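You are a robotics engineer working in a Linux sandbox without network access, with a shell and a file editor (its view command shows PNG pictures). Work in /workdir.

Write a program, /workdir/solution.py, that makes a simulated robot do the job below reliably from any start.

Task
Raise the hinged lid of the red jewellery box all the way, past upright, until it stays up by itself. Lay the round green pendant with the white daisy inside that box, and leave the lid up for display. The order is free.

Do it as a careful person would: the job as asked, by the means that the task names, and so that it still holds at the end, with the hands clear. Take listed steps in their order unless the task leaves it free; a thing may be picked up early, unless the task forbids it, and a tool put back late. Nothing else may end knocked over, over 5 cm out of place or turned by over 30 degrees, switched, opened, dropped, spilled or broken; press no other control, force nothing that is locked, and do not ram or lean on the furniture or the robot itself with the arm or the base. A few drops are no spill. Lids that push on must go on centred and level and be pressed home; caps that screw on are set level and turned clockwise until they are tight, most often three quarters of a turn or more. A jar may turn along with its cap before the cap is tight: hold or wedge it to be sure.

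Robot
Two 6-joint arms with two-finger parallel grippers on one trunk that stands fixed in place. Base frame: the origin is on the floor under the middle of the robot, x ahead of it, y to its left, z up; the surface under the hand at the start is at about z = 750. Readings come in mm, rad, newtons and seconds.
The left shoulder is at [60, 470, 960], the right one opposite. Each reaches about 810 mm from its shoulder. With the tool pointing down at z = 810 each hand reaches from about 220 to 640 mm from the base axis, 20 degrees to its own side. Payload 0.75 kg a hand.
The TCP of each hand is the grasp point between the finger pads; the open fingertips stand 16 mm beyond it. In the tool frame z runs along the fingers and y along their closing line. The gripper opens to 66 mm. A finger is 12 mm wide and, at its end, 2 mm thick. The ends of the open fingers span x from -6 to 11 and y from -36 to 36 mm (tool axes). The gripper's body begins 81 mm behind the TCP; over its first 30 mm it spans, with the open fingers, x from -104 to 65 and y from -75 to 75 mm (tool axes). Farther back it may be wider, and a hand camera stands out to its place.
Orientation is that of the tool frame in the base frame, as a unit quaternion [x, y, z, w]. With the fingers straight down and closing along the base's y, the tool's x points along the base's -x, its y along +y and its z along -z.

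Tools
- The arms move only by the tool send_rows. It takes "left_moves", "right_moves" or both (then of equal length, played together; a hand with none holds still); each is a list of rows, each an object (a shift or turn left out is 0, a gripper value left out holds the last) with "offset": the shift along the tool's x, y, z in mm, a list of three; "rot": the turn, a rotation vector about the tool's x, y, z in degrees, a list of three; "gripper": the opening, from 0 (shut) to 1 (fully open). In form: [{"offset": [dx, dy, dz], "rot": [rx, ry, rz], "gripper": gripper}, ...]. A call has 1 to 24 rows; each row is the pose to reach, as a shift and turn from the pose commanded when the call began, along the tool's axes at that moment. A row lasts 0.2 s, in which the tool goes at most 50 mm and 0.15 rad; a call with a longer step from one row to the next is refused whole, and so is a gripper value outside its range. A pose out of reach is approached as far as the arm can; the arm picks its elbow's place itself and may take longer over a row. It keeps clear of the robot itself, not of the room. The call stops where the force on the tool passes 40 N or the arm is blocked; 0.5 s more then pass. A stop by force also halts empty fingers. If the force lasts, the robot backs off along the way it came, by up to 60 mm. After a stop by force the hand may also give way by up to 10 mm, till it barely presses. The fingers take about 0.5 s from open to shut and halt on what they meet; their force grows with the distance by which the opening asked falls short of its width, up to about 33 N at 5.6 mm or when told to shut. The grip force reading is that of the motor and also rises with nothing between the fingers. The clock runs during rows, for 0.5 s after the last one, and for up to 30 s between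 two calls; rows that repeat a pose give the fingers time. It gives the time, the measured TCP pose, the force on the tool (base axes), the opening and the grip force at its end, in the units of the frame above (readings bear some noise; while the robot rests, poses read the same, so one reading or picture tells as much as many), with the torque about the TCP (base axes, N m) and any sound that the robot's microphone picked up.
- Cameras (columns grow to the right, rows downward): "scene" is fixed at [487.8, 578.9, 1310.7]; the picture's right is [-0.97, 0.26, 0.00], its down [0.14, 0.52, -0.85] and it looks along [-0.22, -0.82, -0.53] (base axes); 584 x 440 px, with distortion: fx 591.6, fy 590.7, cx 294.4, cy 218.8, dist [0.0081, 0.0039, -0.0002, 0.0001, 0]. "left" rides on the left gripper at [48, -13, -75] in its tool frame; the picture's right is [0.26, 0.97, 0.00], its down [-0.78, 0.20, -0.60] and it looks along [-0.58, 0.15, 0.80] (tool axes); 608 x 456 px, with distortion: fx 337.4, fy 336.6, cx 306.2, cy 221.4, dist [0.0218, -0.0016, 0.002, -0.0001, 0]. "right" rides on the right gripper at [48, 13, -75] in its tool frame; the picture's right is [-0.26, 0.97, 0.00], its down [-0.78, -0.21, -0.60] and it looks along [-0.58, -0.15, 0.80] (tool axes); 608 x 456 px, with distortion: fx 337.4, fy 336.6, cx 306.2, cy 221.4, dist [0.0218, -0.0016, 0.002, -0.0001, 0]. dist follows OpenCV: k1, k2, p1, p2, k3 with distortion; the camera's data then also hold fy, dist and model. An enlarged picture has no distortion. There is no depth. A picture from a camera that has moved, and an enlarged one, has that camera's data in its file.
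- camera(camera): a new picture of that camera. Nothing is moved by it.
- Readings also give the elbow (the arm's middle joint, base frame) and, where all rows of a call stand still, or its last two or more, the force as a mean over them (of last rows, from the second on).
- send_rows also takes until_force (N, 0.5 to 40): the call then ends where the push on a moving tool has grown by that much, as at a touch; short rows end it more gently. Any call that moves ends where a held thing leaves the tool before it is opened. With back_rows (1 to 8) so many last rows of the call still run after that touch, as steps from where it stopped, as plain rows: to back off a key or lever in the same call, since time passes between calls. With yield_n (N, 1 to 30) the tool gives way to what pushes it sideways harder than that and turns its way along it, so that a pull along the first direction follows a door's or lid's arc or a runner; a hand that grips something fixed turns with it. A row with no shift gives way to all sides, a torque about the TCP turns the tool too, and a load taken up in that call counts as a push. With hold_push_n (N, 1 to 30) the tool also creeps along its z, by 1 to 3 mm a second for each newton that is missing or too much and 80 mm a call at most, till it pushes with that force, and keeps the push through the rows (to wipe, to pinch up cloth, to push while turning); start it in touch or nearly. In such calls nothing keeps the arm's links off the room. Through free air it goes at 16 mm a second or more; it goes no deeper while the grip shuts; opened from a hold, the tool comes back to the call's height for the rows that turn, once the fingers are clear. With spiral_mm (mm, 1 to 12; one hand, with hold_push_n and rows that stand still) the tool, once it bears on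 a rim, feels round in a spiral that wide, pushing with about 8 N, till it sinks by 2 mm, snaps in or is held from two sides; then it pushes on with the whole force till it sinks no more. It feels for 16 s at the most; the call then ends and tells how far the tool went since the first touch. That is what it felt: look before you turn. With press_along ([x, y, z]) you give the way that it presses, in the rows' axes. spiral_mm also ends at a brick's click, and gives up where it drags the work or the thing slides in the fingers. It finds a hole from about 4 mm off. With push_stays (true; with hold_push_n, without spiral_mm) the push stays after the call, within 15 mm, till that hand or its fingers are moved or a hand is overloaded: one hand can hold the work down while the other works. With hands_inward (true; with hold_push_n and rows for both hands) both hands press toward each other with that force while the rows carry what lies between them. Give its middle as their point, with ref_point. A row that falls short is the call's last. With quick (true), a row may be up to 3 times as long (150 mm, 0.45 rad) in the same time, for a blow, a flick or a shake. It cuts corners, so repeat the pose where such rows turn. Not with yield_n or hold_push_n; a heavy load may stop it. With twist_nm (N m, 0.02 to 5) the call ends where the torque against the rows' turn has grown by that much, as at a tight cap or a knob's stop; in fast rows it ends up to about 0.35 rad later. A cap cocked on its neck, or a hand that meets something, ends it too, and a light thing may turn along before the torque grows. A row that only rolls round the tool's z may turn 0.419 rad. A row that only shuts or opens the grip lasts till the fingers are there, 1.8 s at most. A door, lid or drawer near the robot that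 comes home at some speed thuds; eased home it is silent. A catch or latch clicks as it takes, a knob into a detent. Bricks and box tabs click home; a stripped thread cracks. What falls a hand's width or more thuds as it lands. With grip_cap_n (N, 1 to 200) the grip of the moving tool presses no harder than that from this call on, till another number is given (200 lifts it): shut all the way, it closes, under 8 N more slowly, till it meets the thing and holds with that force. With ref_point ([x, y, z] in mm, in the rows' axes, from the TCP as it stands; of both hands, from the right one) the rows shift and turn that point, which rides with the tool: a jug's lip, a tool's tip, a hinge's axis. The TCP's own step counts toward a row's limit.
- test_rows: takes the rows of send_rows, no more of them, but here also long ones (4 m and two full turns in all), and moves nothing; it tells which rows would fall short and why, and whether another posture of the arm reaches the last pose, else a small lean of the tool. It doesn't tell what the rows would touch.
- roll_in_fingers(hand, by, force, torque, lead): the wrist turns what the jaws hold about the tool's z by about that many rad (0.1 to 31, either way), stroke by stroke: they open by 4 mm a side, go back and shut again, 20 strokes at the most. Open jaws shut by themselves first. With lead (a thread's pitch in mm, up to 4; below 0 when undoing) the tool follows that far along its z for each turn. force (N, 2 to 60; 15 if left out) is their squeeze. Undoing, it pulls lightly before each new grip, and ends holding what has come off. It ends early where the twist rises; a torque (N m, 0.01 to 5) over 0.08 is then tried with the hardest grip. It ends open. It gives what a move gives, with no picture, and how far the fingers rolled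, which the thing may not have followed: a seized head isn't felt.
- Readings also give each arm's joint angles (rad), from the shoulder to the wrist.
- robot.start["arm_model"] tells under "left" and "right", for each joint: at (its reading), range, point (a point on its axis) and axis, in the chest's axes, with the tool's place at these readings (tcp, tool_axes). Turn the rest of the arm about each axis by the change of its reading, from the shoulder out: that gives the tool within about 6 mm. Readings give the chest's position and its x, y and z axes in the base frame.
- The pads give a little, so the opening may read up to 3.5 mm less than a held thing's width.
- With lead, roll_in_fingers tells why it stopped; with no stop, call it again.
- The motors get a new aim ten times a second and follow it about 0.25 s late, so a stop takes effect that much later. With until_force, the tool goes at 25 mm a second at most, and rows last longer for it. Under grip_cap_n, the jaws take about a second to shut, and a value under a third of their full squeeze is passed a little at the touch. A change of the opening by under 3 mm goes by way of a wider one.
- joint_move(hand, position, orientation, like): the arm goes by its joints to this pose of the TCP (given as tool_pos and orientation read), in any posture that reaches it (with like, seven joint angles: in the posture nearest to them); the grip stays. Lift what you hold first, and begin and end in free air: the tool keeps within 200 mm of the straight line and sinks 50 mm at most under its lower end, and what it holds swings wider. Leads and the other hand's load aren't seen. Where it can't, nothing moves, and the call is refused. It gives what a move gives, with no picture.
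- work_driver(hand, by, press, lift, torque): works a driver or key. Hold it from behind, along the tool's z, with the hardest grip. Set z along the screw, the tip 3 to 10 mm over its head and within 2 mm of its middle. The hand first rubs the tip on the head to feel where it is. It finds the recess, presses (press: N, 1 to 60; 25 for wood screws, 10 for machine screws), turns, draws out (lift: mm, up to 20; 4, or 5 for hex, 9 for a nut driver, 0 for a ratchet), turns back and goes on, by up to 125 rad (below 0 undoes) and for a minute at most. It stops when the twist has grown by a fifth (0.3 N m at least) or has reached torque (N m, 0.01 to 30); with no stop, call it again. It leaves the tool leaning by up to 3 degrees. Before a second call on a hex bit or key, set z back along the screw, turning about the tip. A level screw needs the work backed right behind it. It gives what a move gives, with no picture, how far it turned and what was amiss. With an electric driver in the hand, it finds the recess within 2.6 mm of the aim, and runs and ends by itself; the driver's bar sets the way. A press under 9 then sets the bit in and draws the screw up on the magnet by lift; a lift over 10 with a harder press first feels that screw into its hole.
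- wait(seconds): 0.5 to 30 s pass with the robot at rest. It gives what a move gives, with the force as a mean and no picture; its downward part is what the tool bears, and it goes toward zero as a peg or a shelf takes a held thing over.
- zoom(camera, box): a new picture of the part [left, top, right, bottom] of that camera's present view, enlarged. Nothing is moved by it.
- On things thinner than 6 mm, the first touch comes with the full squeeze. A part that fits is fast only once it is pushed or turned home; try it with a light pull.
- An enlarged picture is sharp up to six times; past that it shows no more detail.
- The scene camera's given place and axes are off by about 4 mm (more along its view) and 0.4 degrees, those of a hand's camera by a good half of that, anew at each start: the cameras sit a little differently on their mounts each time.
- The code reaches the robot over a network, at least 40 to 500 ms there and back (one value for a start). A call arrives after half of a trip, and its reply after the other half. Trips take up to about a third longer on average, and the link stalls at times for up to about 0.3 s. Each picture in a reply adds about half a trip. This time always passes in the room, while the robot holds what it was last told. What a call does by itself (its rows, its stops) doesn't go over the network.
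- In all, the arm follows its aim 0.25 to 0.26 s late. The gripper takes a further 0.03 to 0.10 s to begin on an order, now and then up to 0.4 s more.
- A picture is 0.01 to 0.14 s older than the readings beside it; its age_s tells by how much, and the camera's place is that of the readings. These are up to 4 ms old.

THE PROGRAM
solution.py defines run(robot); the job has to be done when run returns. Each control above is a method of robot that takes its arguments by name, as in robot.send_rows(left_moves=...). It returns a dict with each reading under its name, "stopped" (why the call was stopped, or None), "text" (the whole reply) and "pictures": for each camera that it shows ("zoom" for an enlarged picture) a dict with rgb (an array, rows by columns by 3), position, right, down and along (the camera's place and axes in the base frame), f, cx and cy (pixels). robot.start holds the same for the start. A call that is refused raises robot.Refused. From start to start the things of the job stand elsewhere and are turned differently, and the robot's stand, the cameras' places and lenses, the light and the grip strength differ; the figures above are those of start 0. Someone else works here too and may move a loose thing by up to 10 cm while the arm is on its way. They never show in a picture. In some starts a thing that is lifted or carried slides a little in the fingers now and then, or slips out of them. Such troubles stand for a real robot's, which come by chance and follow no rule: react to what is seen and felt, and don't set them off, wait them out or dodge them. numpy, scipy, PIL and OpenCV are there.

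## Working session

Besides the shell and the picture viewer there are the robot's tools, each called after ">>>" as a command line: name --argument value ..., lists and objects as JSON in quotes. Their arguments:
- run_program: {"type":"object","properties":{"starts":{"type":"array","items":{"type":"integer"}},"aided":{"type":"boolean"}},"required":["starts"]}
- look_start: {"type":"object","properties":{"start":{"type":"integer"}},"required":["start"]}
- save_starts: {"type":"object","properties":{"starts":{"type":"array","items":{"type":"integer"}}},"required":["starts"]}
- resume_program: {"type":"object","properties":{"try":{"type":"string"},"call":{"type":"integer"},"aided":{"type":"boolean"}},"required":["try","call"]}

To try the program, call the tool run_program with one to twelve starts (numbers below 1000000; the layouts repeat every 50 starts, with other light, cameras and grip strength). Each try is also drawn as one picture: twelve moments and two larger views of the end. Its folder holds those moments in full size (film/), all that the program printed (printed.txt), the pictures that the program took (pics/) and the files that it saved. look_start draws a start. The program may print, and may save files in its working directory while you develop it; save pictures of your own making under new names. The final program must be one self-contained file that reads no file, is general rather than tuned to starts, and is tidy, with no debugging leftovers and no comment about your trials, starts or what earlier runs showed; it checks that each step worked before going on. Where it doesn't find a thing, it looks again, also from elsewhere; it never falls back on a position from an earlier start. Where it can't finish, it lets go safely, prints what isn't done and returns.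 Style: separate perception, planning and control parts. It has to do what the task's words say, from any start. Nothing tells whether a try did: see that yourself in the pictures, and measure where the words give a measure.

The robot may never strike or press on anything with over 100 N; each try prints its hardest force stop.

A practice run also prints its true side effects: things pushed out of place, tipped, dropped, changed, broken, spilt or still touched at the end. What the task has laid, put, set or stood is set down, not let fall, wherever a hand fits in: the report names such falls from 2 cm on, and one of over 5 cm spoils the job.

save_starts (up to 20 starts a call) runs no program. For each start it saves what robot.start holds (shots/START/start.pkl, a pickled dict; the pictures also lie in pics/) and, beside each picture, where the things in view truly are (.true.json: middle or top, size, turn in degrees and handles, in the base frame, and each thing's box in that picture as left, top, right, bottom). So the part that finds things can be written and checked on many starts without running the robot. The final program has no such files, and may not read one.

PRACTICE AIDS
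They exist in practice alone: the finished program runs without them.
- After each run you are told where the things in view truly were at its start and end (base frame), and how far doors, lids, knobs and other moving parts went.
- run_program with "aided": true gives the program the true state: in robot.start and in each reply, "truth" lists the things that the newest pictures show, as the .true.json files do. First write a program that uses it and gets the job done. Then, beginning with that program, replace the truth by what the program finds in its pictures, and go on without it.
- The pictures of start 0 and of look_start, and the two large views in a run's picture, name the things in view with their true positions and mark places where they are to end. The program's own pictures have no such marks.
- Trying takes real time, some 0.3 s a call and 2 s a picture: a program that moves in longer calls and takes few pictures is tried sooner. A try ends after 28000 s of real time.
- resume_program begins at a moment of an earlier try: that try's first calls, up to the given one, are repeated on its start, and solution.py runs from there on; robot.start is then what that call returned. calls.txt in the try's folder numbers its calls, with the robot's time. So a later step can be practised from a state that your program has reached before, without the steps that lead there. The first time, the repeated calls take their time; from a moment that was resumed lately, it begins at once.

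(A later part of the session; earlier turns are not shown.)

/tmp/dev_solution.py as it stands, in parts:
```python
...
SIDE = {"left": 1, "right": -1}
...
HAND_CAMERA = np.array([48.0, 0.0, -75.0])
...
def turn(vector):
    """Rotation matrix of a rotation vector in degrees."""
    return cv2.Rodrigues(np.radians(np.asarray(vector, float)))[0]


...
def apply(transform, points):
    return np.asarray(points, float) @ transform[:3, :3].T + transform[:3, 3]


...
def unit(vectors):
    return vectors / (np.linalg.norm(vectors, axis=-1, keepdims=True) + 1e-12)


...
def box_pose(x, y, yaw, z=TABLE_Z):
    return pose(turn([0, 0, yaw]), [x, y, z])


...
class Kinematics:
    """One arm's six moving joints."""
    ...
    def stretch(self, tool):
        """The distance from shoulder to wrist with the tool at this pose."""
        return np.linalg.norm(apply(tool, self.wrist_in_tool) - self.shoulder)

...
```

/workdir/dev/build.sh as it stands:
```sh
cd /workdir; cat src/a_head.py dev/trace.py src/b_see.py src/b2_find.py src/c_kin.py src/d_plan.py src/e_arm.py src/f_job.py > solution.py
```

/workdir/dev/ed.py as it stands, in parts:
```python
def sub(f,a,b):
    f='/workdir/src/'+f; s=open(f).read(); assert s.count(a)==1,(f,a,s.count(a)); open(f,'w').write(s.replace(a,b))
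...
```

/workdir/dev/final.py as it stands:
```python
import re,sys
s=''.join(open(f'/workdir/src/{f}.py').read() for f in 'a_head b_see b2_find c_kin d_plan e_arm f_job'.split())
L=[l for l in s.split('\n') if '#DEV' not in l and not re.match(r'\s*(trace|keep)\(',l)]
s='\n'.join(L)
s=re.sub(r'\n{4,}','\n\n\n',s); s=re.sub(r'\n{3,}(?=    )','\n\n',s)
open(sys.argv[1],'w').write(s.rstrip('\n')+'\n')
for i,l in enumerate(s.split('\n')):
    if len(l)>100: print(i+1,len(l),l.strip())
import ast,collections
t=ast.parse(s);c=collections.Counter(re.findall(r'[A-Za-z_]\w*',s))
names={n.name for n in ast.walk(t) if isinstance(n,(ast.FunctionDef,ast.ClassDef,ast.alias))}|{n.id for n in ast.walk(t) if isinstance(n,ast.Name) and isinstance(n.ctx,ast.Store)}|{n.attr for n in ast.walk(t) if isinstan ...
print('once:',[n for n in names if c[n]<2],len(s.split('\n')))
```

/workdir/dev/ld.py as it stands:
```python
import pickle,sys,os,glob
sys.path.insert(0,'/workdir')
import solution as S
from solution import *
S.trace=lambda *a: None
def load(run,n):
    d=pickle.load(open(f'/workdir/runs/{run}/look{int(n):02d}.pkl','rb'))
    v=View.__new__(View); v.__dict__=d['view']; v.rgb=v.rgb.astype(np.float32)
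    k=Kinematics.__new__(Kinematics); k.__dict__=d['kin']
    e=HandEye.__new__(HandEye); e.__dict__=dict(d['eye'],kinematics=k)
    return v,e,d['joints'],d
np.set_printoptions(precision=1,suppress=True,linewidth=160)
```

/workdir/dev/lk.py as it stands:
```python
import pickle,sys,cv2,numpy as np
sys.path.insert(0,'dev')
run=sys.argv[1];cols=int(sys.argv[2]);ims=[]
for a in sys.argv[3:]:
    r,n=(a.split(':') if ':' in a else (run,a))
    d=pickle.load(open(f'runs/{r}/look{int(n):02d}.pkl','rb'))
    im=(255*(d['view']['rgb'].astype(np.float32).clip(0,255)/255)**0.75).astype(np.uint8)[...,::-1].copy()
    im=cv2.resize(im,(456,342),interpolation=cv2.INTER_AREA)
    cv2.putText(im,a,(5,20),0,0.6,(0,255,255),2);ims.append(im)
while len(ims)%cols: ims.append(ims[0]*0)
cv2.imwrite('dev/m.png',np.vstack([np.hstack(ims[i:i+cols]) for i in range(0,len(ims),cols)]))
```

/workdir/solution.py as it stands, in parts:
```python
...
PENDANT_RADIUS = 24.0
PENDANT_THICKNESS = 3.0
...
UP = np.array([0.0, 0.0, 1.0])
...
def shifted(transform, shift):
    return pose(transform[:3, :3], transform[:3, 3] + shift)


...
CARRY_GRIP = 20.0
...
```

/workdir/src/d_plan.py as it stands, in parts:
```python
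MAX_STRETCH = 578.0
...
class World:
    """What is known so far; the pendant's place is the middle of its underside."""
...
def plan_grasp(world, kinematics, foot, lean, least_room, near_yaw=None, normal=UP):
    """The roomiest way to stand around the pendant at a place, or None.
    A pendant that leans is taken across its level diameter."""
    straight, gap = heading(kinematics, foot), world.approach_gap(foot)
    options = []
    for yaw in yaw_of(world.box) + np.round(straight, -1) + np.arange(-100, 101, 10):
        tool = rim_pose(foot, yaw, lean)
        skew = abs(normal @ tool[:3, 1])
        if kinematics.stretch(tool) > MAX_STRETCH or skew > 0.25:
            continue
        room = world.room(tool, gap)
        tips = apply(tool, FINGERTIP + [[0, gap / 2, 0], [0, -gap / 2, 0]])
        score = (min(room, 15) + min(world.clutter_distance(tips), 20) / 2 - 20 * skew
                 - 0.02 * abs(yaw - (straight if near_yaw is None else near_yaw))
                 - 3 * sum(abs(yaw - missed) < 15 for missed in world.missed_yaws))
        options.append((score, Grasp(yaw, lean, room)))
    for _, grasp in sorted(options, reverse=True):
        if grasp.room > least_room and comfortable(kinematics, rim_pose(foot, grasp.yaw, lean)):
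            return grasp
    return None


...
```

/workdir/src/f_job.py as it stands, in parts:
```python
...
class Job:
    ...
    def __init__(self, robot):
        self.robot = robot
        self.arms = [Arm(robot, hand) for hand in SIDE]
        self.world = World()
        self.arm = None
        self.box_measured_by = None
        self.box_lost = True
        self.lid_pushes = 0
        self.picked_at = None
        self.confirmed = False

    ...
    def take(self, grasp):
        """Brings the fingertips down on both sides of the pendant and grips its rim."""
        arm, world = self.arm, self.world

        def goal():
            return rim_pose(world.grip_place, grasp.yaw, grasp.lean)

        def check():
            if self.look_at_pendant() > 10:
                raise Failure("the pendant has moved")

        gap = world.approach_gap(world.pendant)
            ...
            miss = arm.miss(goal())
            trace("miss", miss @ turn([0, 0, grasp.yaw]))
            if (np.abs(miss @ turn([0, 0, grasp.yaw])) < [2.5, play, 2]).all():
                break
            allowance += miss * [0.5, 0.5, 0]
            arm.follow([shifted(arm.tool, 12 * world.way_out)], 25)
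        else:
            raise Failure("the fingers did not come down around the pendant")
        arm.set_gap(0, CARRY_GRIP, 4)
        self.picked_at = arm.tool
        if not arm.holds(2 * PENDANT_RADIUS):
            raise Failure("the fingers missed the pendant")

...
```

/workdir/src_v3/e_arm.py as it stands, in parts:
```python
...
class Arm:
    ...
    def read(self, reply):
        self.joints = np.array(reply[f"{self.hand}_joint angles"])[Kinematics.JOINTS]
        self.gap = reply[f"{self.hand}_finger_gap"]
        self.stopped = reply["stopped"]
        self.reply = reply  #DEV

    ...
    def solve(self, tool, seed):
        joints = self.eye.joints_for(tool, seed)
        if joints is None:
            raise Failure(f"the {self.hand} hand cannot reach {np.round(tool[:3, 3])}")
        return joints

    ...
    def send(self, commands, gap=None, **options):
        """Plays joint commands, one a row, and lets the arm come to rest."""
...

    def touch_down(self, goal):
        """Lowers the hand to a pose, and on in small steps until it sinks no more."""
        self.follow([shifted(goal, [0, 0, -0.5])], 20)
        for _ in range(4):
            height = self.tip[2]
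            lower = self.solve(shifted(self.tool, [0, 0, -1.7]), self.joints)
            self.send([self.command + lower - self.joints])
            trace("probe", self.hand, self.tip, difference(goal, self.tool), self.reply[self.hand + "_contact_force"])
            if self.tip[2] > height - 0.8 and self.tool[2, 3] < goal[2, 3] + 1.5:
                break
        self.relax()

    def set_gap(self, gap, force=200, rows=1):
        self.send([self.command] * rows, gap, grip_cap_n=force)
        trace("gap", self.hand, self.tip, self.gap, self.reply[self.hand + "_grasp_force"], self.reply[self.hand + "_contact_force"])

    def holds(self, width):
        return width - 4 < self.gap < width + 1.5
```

View /workdir/dev/m.png

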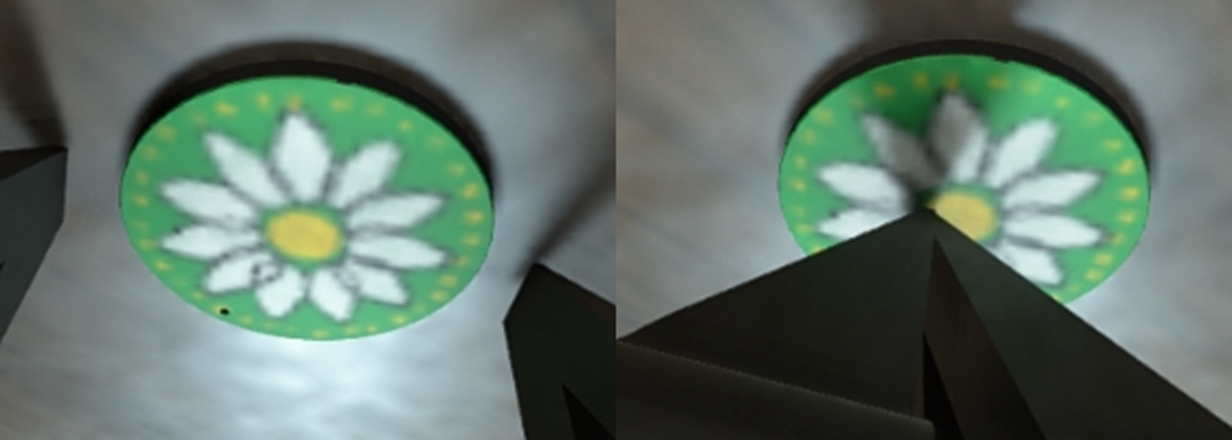

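```bash
cd /workdir && python3 - <<'E'
exec(open('/workdir/dev/ed.py').read())
sub('e_arm.py','''    def touch_down(self, goal):''','''    def sink(self, depth):
        """Lowers the command, whether or not the hand can follow it."""
        lower = self.solve(shifted(self.tool, -depth * UP), self.joints)
        self.send([self.command + lower - self.joints])

    def touch_down(self, goal):''')
sub('e_arm.py','''            lower = self.solve(shifted(self.tool, [0, 0, -1.7]), self.joints)
            self.send([self.command + lower - self.joints])
''','''            self.sink(1.7)
''')
sub('f_job.py','''        self.lid_pushes = 0
''','''        self.lid_pushes = 0
        self.grip_missed = False
''')
sub('f_job.py','''        """Brings the fingertips down on both sides of the pendant and grips its rim."""
''','''        """Brings the fingertips down on both sides of the pendant and grips its rim.
        After a grip that missed, they bear lightly on the ground as they close."""
''')
sub('f_job.py','''        arm.set_gap(0, CARRY_GRIP, 4)
        self.picked_at = arm.tool
        if not arm.holds(2 * PENDANT_RADIUS):
''','''        if self.grip_missed:
            arm.sink(PENDANT_THICKNESS)
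        arm.set_gap(0, CARRY_GRIP, 4)
        self.picked_at = arm.tool
        self.grip_missed = not arm.holds(2 * PENDANT_RADIUS)
        if self.grip_missed:
''')
E
sh dev/build.sh; sed -i '0,/        if self.grip_missed:/s//        if True:/' solution.py; grep -n -A1 'if True' solution.py
```

```text
1603:        if True:
1604-            arm.sink(PENDANT_THICKNESS)
```

>>> run_program --starts '[276,251,259]'

```text
start 276: the program ran to its end; ended at 168 s after 102 calls; force stops 0; side effects: none; picture: runs/032_start276/film.png
truly, at the start (base frame, mm): red jewellery box lid middle [439.0, 70.0, 788.0], turned to -0.0 degrees (shut 0.0, open 105.0); daisy pendant middle [411.0, -212.0, 751.0], turned -170.0 degrees; red jewellery box inside top [440.0, 70.0, 755.0], turned -90.0 degrees; red jewellery box middle [440.0, 70.0, 767.0], turned -90.0 degrees; half-painted pendant middle [500.0, -51.0, 751.0], turned -90.0 degrees; fine paint brush middle [536.0, -170.0, 753.0], turned 117.0 degrees; green paint jar middle [568.0, -120.0, 768.0], turned -98.0 degrees; green paint jar lid middle [552.0, -147.0, 755.0], turned -90.0 degrees; flat paint brush middle [455.0, 285.0, 754.0], turned -98.0 degrees; resin brush middle [488.0, 285.0, 753.0], turned -94.0 degrees; blue paint jar lid middle [575.0, -325.0, 785.0], turned -80.0 degrees; mixing dish middle [590.0, 250.0, 763.0], turned -60.0 degrees; blue paint jar middle [575.0, -325.0, 768.0], turned -80.0 degrees; wooden liner brush middle [465.0, -395.0, 753.0], turned 103.0 degrees; red and white earring middle [647.0, -224.0, 751.0], turned 122.0 degrees
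truly, at the end (base frame, mm): red jewellery box lid middle [513.0, 68.0, 833.0], turned to 105.0 degrees (shut 0.0, open 105.0); daisy pendant middle [454.0, 58.0, 756.0], turned -147.0 degrees; red jewellery box inside top [445.0, 67.0, 755.0], turned -89.0 degrees; wooden liner brush middle [465.0, -395.0, 753.0], turned 103.0 degrees; flat paint brush middle [455.0, 285.0, 754.0], turned -98.0 degrees; pencil middle [430.0, 570.0, 754.0], turned -86.0 degrees; yellow pendant middle [530.0, 510.0, 805.0], turned -90.0 degrees; resin brush middle [488.0, 285.0, 753.0], turned -94.0 degrees; sponge middle [480.0, -550.0, 766.0]; banding wheel middle [530.0, 510.0, 798.0], turned to -0.0 degrees (shut 0.0, open 360.0); cotton bud middle [535.0, -410.0, 752.0], turned 70.0 degrees; banding wheel base middle [530.0, 510.0, 768.0], turned -90.0 degrees; blue paint jar lid middle [575.0, -325.0, 785.0], turned -80.0 degrees; cotton bud middle [558.0, -435.0, 752.0], turned 81.0 degrees; blue paint jar middle [575.0, -325.0, 768.0], turned -80.0 degrees; necklace middle [572.0, -512.0, 752.0], turned -90.0 degrees
truly, parts that move: red jewellery box lid turns from 0 (shut) to 105 (open) degrees: -0 at the start, -0 to 105 on the way, 105 at the end; banding wheel turns from 0 (shut) to 360 (open) degrees: -0 at the start, -0 to -0 on the way, -0 at the end
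Setback: stopped in row 16 (right hand): the held thing left the tool; the commanded pose is now the measured one
Setback: the pendant has moved
Done: the lid is up and the pendant lies in the box, face up.

start 251: the program ran to its end; ended at 262 s after 174 calls; force stops 0; side effects: none; picture: runs/032_start251/film.png
truly, at the start (base frame, mm): red jewellery box lid middle [439.0, 70.0, 788.0], turned to -0.0 degrees (shut 0.0, open 105.0); daisy pendant middle [418.0, -143.0, 751.0], turned -15.0 degrees; red jewellery box inside top [440.0, 70.0, 755.0], turned -90.0 degrees; red jewellery box middle [440.0, 70.0, 767.0], turned -90.0 degrees; flat paint brush middle [455.0, 285.0, 754.0], turned -98.0 degrees; resin brush middle [488.0, 285.0, 753.0], turned -94.0 degrees; mixing dish middle [590.0, 250.0, 763.0], turned -60.0 degrees; half-painted pendant middle [500.0, -51.0, 751.0], turned -90.0 degrees; orange paint jar lid middle [714.0, 153.0, 785.0], turned -124.0 degrees; yellow paint jar lid middle [705.0, 78.0, 785.0], turned -68.0 degrees; square pendant blank middle [650.0, 360.0, 752.0], turned -84.0 degrees; orange paint jar middle [714.0, 153.0, 768.0], turned -124.0 degrees; banding wheel middle [530.0, 510.0, 798.0], turned to -0.0 degrees (shut 0.0, open 360.0); yellow paint jar middle [705.0, 78.0, 768.0], turned -68.0 degrees; fine paint brush middle [536.0, -170.0, 753.0], turned 117.0 degrees; green paint jar middle [568.0, -120.0, 768.0], turned -98.0 degrees
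truly, at the end (base frame, mm): red jewellery box lid middle [510.0, 69.0, 834.0], turned to 103.3 degrees (shut 0.0, open 105.0); daisy pendant middle [451.0, 60.0, 756.0], turned -35.0 degrees; red jewellery box inside top [443.0, 70.0, 755.0], turned -91.0 degrees; wooden liner brush middle [465.0, -395.0, 753.0], turned 103.0 degrees; flat paint brush middle [455.0, 285.0, 754.0], turned -98.0 degrees; resin brush middle [488.0, 285.0, 753.0], turned -94.0 degrees; sponge middle [480.0, -550.0, 766.0]; cotton bud middle [535.0, -410.0, 752.0], turned 70.0 degrees; cotton bud middle [558.0, -435.0, 752.0], turned 81.0 degrees; blue paint jar lid middle [575.0, -325.0, 785.0], turned -80.0 degrees; blue paint jar middle [575.0, -325.0, 768.0], turned -80.0 degrees; necklace middle [572.0, -512.0, 752.0], turned -90.0 degrees; mixing dish middle [590.0, 250.0, 763.0], turned -60.0 degrees; fine paint brush middle [536.0, -170.0, 753.0], turned 117.0 degrees; water glass middle [650.0, -415.0, 787.0], turned -90.0 degrees; red jewellery box middle [443.0, 70.0, 767.0], turned -91.0 degrees
truly, parts that move: red jewellery box lid turns from 0 (shut) to 105 (open) degrees: -0 at the start, -0 to 105 on the way, 103.3 at the end; banding wheel turns from 0 (shut) to 360 (open) degrees: -0 at the start, -0 to -0 on the way, -0 at the end
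Setback: the pendant is not where it was
Setback: stopped in row 11 (left hand): the held thing left the tool; the commanded pose is now the measured one
Setback: the pendant is not where it was
Setback: the pendant is not where it was
Setback: the pendant is not where it was
Setback: stopped in row 8 (left hand): the held thing left the tool; the commanded pose is now the measured one
Setback: stopped in row 11 (left hand): the held thing left the tool; the commanded pose is now the measured one
Done: the lid is up and the pendant lies in the box, face up.

start 259: the program ran to its end; ended at 92 s after 57 calls; force stops 0; side effects: none; picture: runs/032_start259/film.png
truly, at the start (base frame, mm): red jewellery box lid middle [439.0, 120.0, 788.0], turned to -0.0 degrees (shut 0.0, open 105.0); daisy pendant middle [295.0, -70.0, 751.0], turned -49.0 degrees; red jewellery box inside top [440.0, 120.0, 755.0], turned -90.0 degrees; red jewellery box middle [440.0, 120.0, 767.0], turned -90.0 degrees; half-painted pendant middle [500.0, -1.0, 751.0], turned -90.0 degrees; flat paint brush middle [455.0, 335.0, 754.0], turned -98.0 degrees; resin brush middle [488.0, 335.0, 753.0], turned -94.0 degrees; fine paint brush middle [536.0, -120.0, 753.0], turned 117.0 degrees; green paint jar middle [568.0, -70.0, 768.0], turned -98.0 degrees; green paint jar lid middle [552.0, -97.0, 755.0], turned -90.0 degrees; mixing dish middle [590.0, 300.0, 763.0], turned -60.0 degrees; blue paint jar lid middle [575.0, -275.0, 785.0], turned -80.0 degrees; blue paint jar middle [575.0, -275.0, 768.0], turned -80.0 degrees; wooden liner brush middle [465.0, -345.0, 753.0], turned 103.0 degrees; red and white earring middle [647.0, -174.0, 751.0], turned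 122.0 degrees; orange paint jar lid middle [714.0, 203.0, 785.0], turned -124.0 degrees
truly, at the end (base frame, mm): red jewellery box lid middle [512.0, 122.0, 833.0], turned to 105.0 degrees (shut 0.0, open 105.0); daisy pendant middle [451.0, 115.0, 756.0], turned -22.0 degrees; red jewellery box inside top [444.0, 121.0, 755.0], turned -90.0 degrees; wooden liner brush middle [465.0, -345.0, 753.0], turned 103.0 degrees; flat paint brush middle [455.0, 335.0, 754.0], turned -98.0 degrees; sponge middle [480.0, -500.0, 766.0]; resin brush middle [488.0, 335.0, 753.0], turned -94.0 degrees; cotton bud middle [535.0, -360.0, 752.0], turned 70.0 degrees; cotton bud middle [558.0, -385.0, 752.0], turned 81.0 degrees; blue paint jar lid middle [575.0, -275.0, 785.0], turned -80.0 degrees; necklace middle [572.0, -462.0, 752.0], turned -90.0 degrees; blue paint jar middle [575.0, -275.0, 768.0], turned -80.0 degrees; red jewellery box middle [444.0, 121.0, 767.0], turned -90.0 degrees; mixing dish middle [590.0, 300.0, 763.0], turned -60.0 degrees; water glass middle [650.0, -365.0, 787.0], turned -90.0 degrees; fine paint brush middle [536.0, -120.0, 753.0], turned 117.0 degrees
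truly, parts that move: red jewellery box lid turns from 0 (shut) to 105 (open) degrees: -0 at the start, -0 to 105 on the way, 105 at the end
Done: the lid is up and the pendant lies in the box, face up.
```

```bash
cd /workdir && for r in $(ls runs | tail -3); do echo $r; grep -B5 -E '^gap .* 4[5-8]\.[0-9]+ ' runs/$r/trace.txt | grep -E '^(relax|look|miss|gap)' | cut -c1-80; done; python3 dev/final.py solution.py
```

```text
032_start251
relax left [420.2 -46.7 751.6] [-9.3 12.8 -0.7]
look 12 left 73.60 [421.0 -47.6 752.5]
miss [-0.6 0.3 -0.5]
gap left [421.6 -47.5 753.5] 46.80 18.70 [-1.0 2.5 1.4]
look 29 left 149.90 [379.3 13.9 767.4]
miss [0.6 -0.3 0.9]
gap left [379.9 13.3 763.4] 46.50 18.40 [2.2 -4.3 3.7]
look 30 left 156.00 [330.5 -10.4 782.5]
gap left [328.9 -8.5 769.0] 47.00 8.10 [-11.6 18.1 2.6]
relax left [351.5 -5.2 752.1] [-1.0 2.0 1.3]
look 37 left 185.30 [351.7 -5.2 751.6]
miss [-1.2 0.1 0.3]
gap left [351.6 -7.9 752.5] 46.90 19.40 [-3.0 7.6 2.0]
relax left [338.5 16.3 751.9] [0.3 -1.2 0.8]
look 45 left 214.70 [338.8 15.6 751.8]
miss [-0.2 -0.0 -0.1]
gap left [339.6 14.8 752.8] 46.70 19.00 [-0.3 5.3 3.3]
relax left [337.8 23.4 752.6] [-1.9 4.8 0.2]
look 51 left 237.80 [338.9 23.4 752.6]
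miss [-1.4 3.3 -1.0]
gap left [338.2 23.1 752.8] 46.90 19.20 [-3.8 7.8 2.0]
032_start259
relax left [298.2 -73.8 751.6] [-0.2 1.7 -0.1]
look 9 left 65.30 [298.6 -74.2 751.3]
miss [-2.3 0.3 0.1]
gap left [297.7 -74.8 750.6] 47.00 19.60 [-2.9 4.0 2.4]
032_start276
relax right [412.8 -215.9 753.1] [-2.9 -2.0 4.2]
look 10 right 77.20 [412.6 -216.6 752.7]
miss [-1.1 0.3 -0.4]
gap right [415.1 -214.0 754.0] 47.00 17.50 [-3.8 -5.0 5.3]
relax left [325.5 92.8 752.2] [-3.7 4.9 3.2]
look 23 left 142.10 [326.2 92.4 751.4]
miss [-1.0 1.8 -0.8]
gap left [327.1 91.6 752.6] 47.00 18.10 [-6.6 8.4 3.6]
once: ['numpy', 'run'] 1689
```

```bash
cd /workdir && grep -E '^(look|FAIL|STOP|disc|pendant|plan)' runs/032_start251/trace.txt | sed -n '/^look 13/,/^look 30/p' | cut -c1-100; python3 dev/lk.py 032_start251 3 14 15 16 17 18 19 20 21 22
```

```text
look 13 left 80.30 [370.1 24.2 798.4]
look 14 left 85.00 [323.2 92.4 917.3]
plan left -130.22 20 6.24 [6.0 -8.0 5.0] -40 20 True
look 15 left 87.10 [356.8 51.4 853.8]
disc [381.4 13.8 772.2] [-57.2 -57.1 22.6] [-81.7 -39.0 42.5] 0.93
plan left -150.22 0 15.43 [-125.0 -15.0 0.0] -150.00 0 False
look 16 left 91.70 [366.9 5.9 808.7]
disc [381.2 13.7 772.3] [-57.4 -57.2 22.6] [-81.5 -39.2 42.6] 0.93
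look 17 left 94.70 [377.6 10.4 774.3]
FAIL the pendant is not where it was
look 18 left 100.80 [329.0 83.2 918.9]
plan left -130.22 20 6.75 [6.0 -8.0 5.0] -40 20 True
look 19 left 103.90 [329.3 9.4 854.6]
disc [381.2 13.6 773.4] [-57.4 -57.3 23.8] [-81.5 -39.4 42.5] 0.93
plan left -150.22 0 15.68 [-95.0 -75.0 0.0] -130.00 0 False
look 20 left 110.70 [366.2 6.2 809.7]
disc [381.0 14.1 772.4] [-57.5 -56.9 22.8] [-81.5 -39.4 42.5] 0.94
look 21 left 113.60 [377.7 11.6 775.1]
FAIL the pendant is not where it was
look 22 left 118.40 [402.9 96.6 917.9]
look 23 right 126.70 [338.7 14.3 916.4]
plan left 39.78 20 11.43 [6.0 -8.0 5.0] -40 20 True
look 24 left 134.60 [405.2 70.6 855.7]
FAIL the pendant is not where it was
look 25 left 140.00 [325.9 107.8 917.9]
plan left 29.78 25 6.83 [8.0 -8.0 5.0] -30 25 True
look 26 left 142.20 [338.5 30.7 854.4]
disc [381.1 13.8 772.8] [-57.4 -57.1 23.1] [-81.6 -39.0 42.6] 0.92
plan left 19.78 0 9.62 [-95.0 -75.0 0.0] 20.00 0 False
look 27 left 145.30 [367.0 6.8 809.1]
disc [381.5 14.5 772.9] [-57.1 -56.4 23.2] [-81.6 -39.2 42.4] 0.93
look 28 left 148.40 [378.8 12.9 774.7]
disc [381.4 14.3 772.5] [-57.2 -56.6 22.9] [-81.7 -39.3 42.1] 0.93
look 29 left 149.90 [379.3 13.9 767.4]
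disc [381.5 14.7 772.6] [-57.0 -56.3 22.9] [-81.6 -39.2 42.4] 0.92
look 30 left 156.00 [330.5 -10.4 782.5]
```

View /workdir/dev/m.png

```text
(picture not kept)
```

```bash
cd /workdir && python3 - <<'E'
exec(open('/workdir/dev/ed.py').read())
sub('d_plan.py','''    A pendant that leans is taken across its level diameter."""
''','''    A pendant that leans is taken across its level diameter, with its face in view."""
''')
sub('d_plan.py','''        if kinematics.stretch(tool) > MAX_STRETCH or skew > 0.25:
''','''        in_view = normal @ unit(apply(tool, HAND_CAMERA) - foot) > 0.2
        if kinematics.stretch(tool) > MAX_STRETCH or skew > 0.25 or not in_view:
''')
E
sh dev/build.sh; cat dev/cov2.py | head -50; cat > dev/lean.py <<'E'
exec(open('dev/ld.py').read())
from multiprocessing import Pool
st=pickle.load(open('shots/251/start.pkl','rb')); K=[Kinematics(st,h) for h in SIDE]
def one(a):
    bx,by,(px,py),az,tilt,z=a
    w=World(); w.box=box_pose(bx,by,0); w.lid_angle=105
    n=turn([0,0,az])@turn([0,tilt,0])@UP
    w.pendant=apply(w.box,[px,py,z]); w.pendant_normal=n
    for plan in (plan_delivery,partial(plan_relay,takers=K)):
        for i,k in enumerate(K):
            t=plan(w,k)
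            if t: return f"{'LR'[i]}{t.grasp.yaw:.0f}/{t.grasp.lean}"
    return '--'
if __name__=='__main__':
  for bx,by in ((390,20),(440,70),(490,70)):
    for tilt in (50,65):
        r=np.radians(tilt); z=24*np.sin(r); out=(34-z)/np.tan(r); inn=(29-z)/np.tan(r)
        C=[((-50-out,0),180,z),((-50-out,-40),180,z),((-50-out*.7,-55-out*.7),225,z),((-20,-55-out),270,z),((-20,55+out),90,z),
           ((-42+inn,0),0,z+5),((42-inn,0),180,z+5),((0,47-inn),270,z+5),((0,-47+inn),90,z+5)]
        with Pool() as p: print(bx,by,tilt,p.map(one,[(bx,by,c[0],c[1],tilt,c[2]) for c in C]),flush=True)
  print(one((438.6,71,(-55,-56),205.6,65,21.3)))
E
export OMP_NUM_THREADS=1 OPENBLAS_NUM_THREADS=1; time python3 dev/lean.py
```

```text
exec(open('dev/ld.py').read())
st=pickle.load(open(f'shots/0/start.pkl','rb'));K={h:Kinematics(st,h) for h in SIDE}
for x in (290,340,390,490,540,590):
  o=[]
  for y in (-80,-30,20,70,120,170):
    w=World();w.box=box_pose(x,y,0)
    h=min(K,key=lambda h:np.linalg.norm(K[h].shoulder-w.box[:3,3]));sw=plan_swing(w,K[h])
    w.lid_angle=104;w.box=box_pose(x+12,y,0)
    o.append(f'{y}:{sw} '+''.join(h[0]+str(l) for h in K for l in BOX_LEANS if plan_placing(w,K[h],l)))
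  print(x,' | '.join(o))
390 20 50 ['L0/20', 'L10/0', 'L40/-10', 'R90/20', 'L-90/20', 'L0/0', 'L0/20', 'L-90/0', 'L-90/10']
390 20 65 ['L0/10', 'L10/10', 'L40/-10', 'R90/10', 'L-90/10', '--', 'L0/10', 'R90/20', 'L-90/10']
440 70 50 ['L0/20', 'L10/0', 'L-130/0', 'R90/20', 'L-90/20', 'L0/0', 'L0/20', 'L-90/0', 'L-90/10']
440 70 65 ['L0/10', 'L10/10', 'L40/0', 'R90/10', 'L-90/10', '--', 'L0/10', '--', 'L-90/10']
490 70 50 ['L0/20', 'L10/0', 'R50/10', 'R90/20', 'L-90/20', 'L0/0', 'L0/20', 'L-90/0', 'L-90/20']
490 70 65 ['L0/10', 'L10/10', 'R50/10', 'R90/20', 'L-90/10', '--', 'L0/20', '--', 'L-90/20']
L30/0
real	0m7.426s
user	0m12.966s
sys	0m0.143s
```

```bash
cd /workdir && python3 dev/final.py solution.py && cp solution.py final_v2.py && diff final_v1.py solution.py; grep -cE 'trace|DEV|pickle|if True' solution.py; awk 'length>100' solution.py; sed -n '/^class Job/,/def park/p' solution.py
```

```text
once: ['numpy', 'run'] 1690
969c969
<     A pendant that leans is taken across its level diameter."""
---
>     A pendant that leans is taken across its level diameter, with its face in view."""
975c975,976
<         if kinematics.stretch(tool) > MAX_STRETCH or skew > 0.25:
---
>         in_view = normal @ unit(apply(tool, HAND_CAMERA) - foot) > 0.2
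>         if kinematics.stretch(tool) > MAX_STRETCH or skew > 0.25 or not in_view:
1261a1263,1267
>     def sink(self, depth):
>         """Lowers the command, whether or not the hand can follow it."""
>         lower = self.solve(shifted(self.tool, -depth * UP), self.joints)
>         self.send([self.command + lower - self.joints])
> 
1267,1268c1273
<             lower = self.solve(shifted(self.tool, [0, 0, -1.7]), self.joints)
<             self.send([self.command + lower - self.joints])
---
>             self.sink(1.7)
1296a1302
>         self.grip_missed = False
1528c1534,1535
<         """Brings the fingertips down on both sides of the pendant and grips its rim."""
---
>         """Brings the fingertips down on both sides of the pendant and grips its rim.
>         After a grip that missed, they bear lightly on the ground as they close."""
1559a1567,1568
>         if self.grip_missed:
>             arm.sink(PENDANT_THICKNESS)
1562c1571,1572
<         if not arm.holds(2 * PENDANT_RADIUS):
---
>         self.grip_missed = not arm.holds(2 * PENDANT_RADIUS)
>         if self.grip_missed:
0
class Job:
    """Takes the step that is due, checks it, and recovers when it fails."""

    MAX_STEPS = 50

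    def __init__(self, robot):
        self.robot = robot
        self.arms = [Arm(robot, hand) for hand in SIDE]
        self.world = World()
        self.arm = None
        self.box_measured_by = None
        self.box_lost = True
        self.lid_pushes = 0
        self.grip_missed = False
        self.picked_at = None
        self.confirmed = False

    # Moving about

    def travel(self, goal, arm=None, gap=FULL_GAP):
        """Brings the empty hand to a pose in free air."""
        arm = arm or self.arm
        for _ in range(3):
            if not arm.command_known:
                with suppress(self.robot.Refused):
                    arm.jump(arm.kinematics.drawn_in(shifted(arm.tool, 5 * UP), EASY_STRETCH))
            far = np.linalg.norm(arm.miss(goal)[:2]) > 120
            levels = TABLE_Z + np.array([100 if far else 0, 100, 140, 190])
            route = plan_route(arm.kinematics, arm.tool, goal, levels, self.world.room, 12)
            arm.follow(route, 150, gap)
            if arm.command_known and np.linalg.norm(arm.miss(goal)) < 10:
                return
            arm.command_known = False
        raise Failure(f"the {arm.hand} hand did not get to its place")

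    def park(self, arm):
```

>>> run_program --starts '[251,282]'

```text
start 251: the program ran to its end; ended at 143 s after 84 calls; force stops 0; side effects: none; picture: runs/033_start251/film.png
truly, at the start (base frame, mm): red jewellery box lid middle [439.0, 70.0, 788.0], turned to -0.0 degrees (shut 0.0, open 105.0); daisy pendant middle [418.0, -143.0, 751.0], turned -15.0 degrees; red jewellery box inside top [440.0, 70.0, 755.0], turned -90.0 degrees; red jewellery box middle [440.0, 70.0, 767.0], turned -90.0 degrees; flat paint brush middle [455.0, 285.0, 754.0], turned -98.0 degrees; resin brush middle [488.0, 285.0, 753.0], turned -94.0 degrees; mixing dish middle [590.0, 250.0, 763.0], turned -60.0 degrees; half-painted pendant middle [500.0, -51.0, 751.0], turned -90.0 degrees; orange paint jar lid middle [714.0, 153.0, 785.0], turned -124.0 degrees; yellow paint jar lid middle [705.0, 78.0, 785.0], turned -68.0 degrees; square pendant blank middle [650.0, 360.0, 752.0], turned -84.0 degrees; orange paint jar middle [714.0, 153.0, 768.0], turned -124.0 degrees; banding wheel middle [530.0, 510.0, 798.0], turned to -0.0 degrees (shut 0.0, open 360.0); yellow paint jar middle [705.0, 78.0, 768.0], turned -68.0 degrees; fine paint brush middle [536.0, -170.0, 753.0], turned 117.0 degrees; green paint jar middle [568.0, -120.0, 768.0], turned -98.0 degrees
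truly, at the end (base frame, mm): red jewellery box lid middle [511.0, 68.0, 833.0], turned to 105.0 degrees (shut 0.0, open 105.0); daisy pendant middle [452.0, 60.0, 756.0], turned 4.0 degrees; red jewellery box inside top [443.0, 69.0, 755.0], turned -91.0 degrees; wooden liner brush middle [465.0, -395.0, 753.0], turned 103.0 degrees; flat paint brush middle [455.0, 285.0, 754.0], turned -98.0 degrees; resin brush middle [488.0, 285.0, 753.0], turned -94.0 degrees; sponge middle [480.0, -550.0, 766.0]; cotton bud middle [535.0, -410.0, 752.0], turned 70.0 degrees; blue paint jar lid middle [575.0, -325.0, 785.0], turned -80.0 degrees; cotton bud middle [558.0, -435.0, 752.0], turned 81.0 degrees; blue paint jar middle [575.0, -325.0, 768.0], turned -80.0 degrees; necklace middle [572.0, -512.0, 752.0], turned -90.0 degrees; mixing dish middle [590.0, 250.0, 763.0], turned -60.0 degrees; fine paint brush middle [536.0, -170.0, 753.0], turned 117.0 degrees; red jewellery box middle [443.0, 69.0, 767.0], turned -91.0 degrees; water glass middle [650.0, -415.0, 787.0], turned -90.0 degrees
truly, parts that move: red jewellery box lid turns from 0 (shut) to 105 (open) degrees: -0 at the start, -0 to 105 on the way, 105 at the end; banding wheel turns from 0 (shut) to 360 (open) degrees: -0 at the start, -0 to -0 on the way, -0 at the end
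Setback: the pendant is not where it was
Done: the lid is up and the pendant lies in the box, face up.

start 282: the program ran to its end; ended at 148 s after 86 calls; force stops 0; side effects: none; picture: runs/033_start282/film.png
truly, at the start (base frame, mm): red jewellery box lid middle [389.0, 20.0, 788.0], turned to -0.0 degrees (shut 0.0, open 105.0); daisy pendant middle [213.0, -195.0, 751.0], turned 138.0 degrees; red jewellery box inside top [390.0, 20.0, 755.0], turned -90.0 degrees; red jewellery box middle [390.0, 20.0, 767.0], turned -90.0 degrees; fine paint brush middle [486.0, -220.0, 753.0], turned 117.0 degrees; green paint jar middle [518.0, -170.0, 768.0], turned -98.0 degrees; green paint jar lid middle [502.0, -197.0, 755.0], turned -90.0 degrees; half-painted pendant middle [450.0, -101.0, 751.0], turned -90.0 degrees; blue paint jar lid middle [525.0, -375.0, 785.0], turned -80.0 degrees; flat paint brush middle [405.0, 235.0, 754.0], turned -98.0 degrees; resin brush middle [438.0, 235.0, 753.0], turned -94.0 degrees; blue paint jar middle [525.0, -375.0, 768.0], turned -80.0 degrees; wooden liner brush middle [415.0, -445.0, 753.0], turned 103.0 degrees; red and white earring middle [597.0, -274.0, 751.0], turned 122.0 degrees; mixing dish middle [540.0, 200.0, 763.0], turned -60.0 degrees; cotton bud middle [485.0, -460.0, 752.0], turned 70.0 degrees
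truly, at the end (base frame, mm): red jewellery box lid middle [474.0, 17.0, 833.0], turned to 104.7 degrees (shut 0.0, open 105.0); daisy pendant middle [417.0, 31.0, 756.0], turned 12.0 degrees; red jewellery box inside top [406.0, 18.0, 755.0], turned -91.0 degrees; yellow pendant middle [480.0, 460.0, 805.0], turned -90.0 degrees; pencil middle [380.0, 520.0, 754.0], turned -86.0 degrees; banding wheel middle [480.0, 460.0, 798.0], turned to -0.0 degrees (shut 0.0, open 360.0); wooden liner brush middle [415.0, -445.0, 753.0], turned 103.0 degrees; banding wheel base middle [480.0, 460.0, 768.0], turned -90.0 degrees; flat paint brush middle [405.0, 235.0, 754.0], turned -98.0 degrees; blue paint jar lid middle [525.0, -375.0, 785.0], turned -80.0 degrees; cotton bud middle [485.0, -460.0, 752.0], turned 70.0 degrees; resin brush middle [438.0, 235.0, 753.0], turned -94.0 degrees; blue paint jar middle [525.0, -375.0, 768.0], turned -80.0 degrees; sponge middle [430.0, -600.0, 766.0]; cotton bud middle [508.0, -485.0, 752.0], turned 81.0 degrees; fine paint brush middle [486.0, -220.0, 753.0], turned 117.0 degrees
truly, parts that move: red jewellery box lid turns from 0 (shut) to 105 (open) degrees: -0 at the start, -0 to 104.7 on the way, 104.7 at the end; banding wheel turns from 0 (shut) to 360 (open) degrees: -0 at the start, -0 to -0 on the way, -0 at the end
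Setback: stopped in row 10 (right hand): the held thing left the tool; the commanded pose is now the measured one
Setback: the pendant is not where it was
Setback: stopped in row 5 (right hand): the held thing left the tool; the commanded pose is now the measured one
Done: the lid is up and the pendant lies in the box, face up.
```

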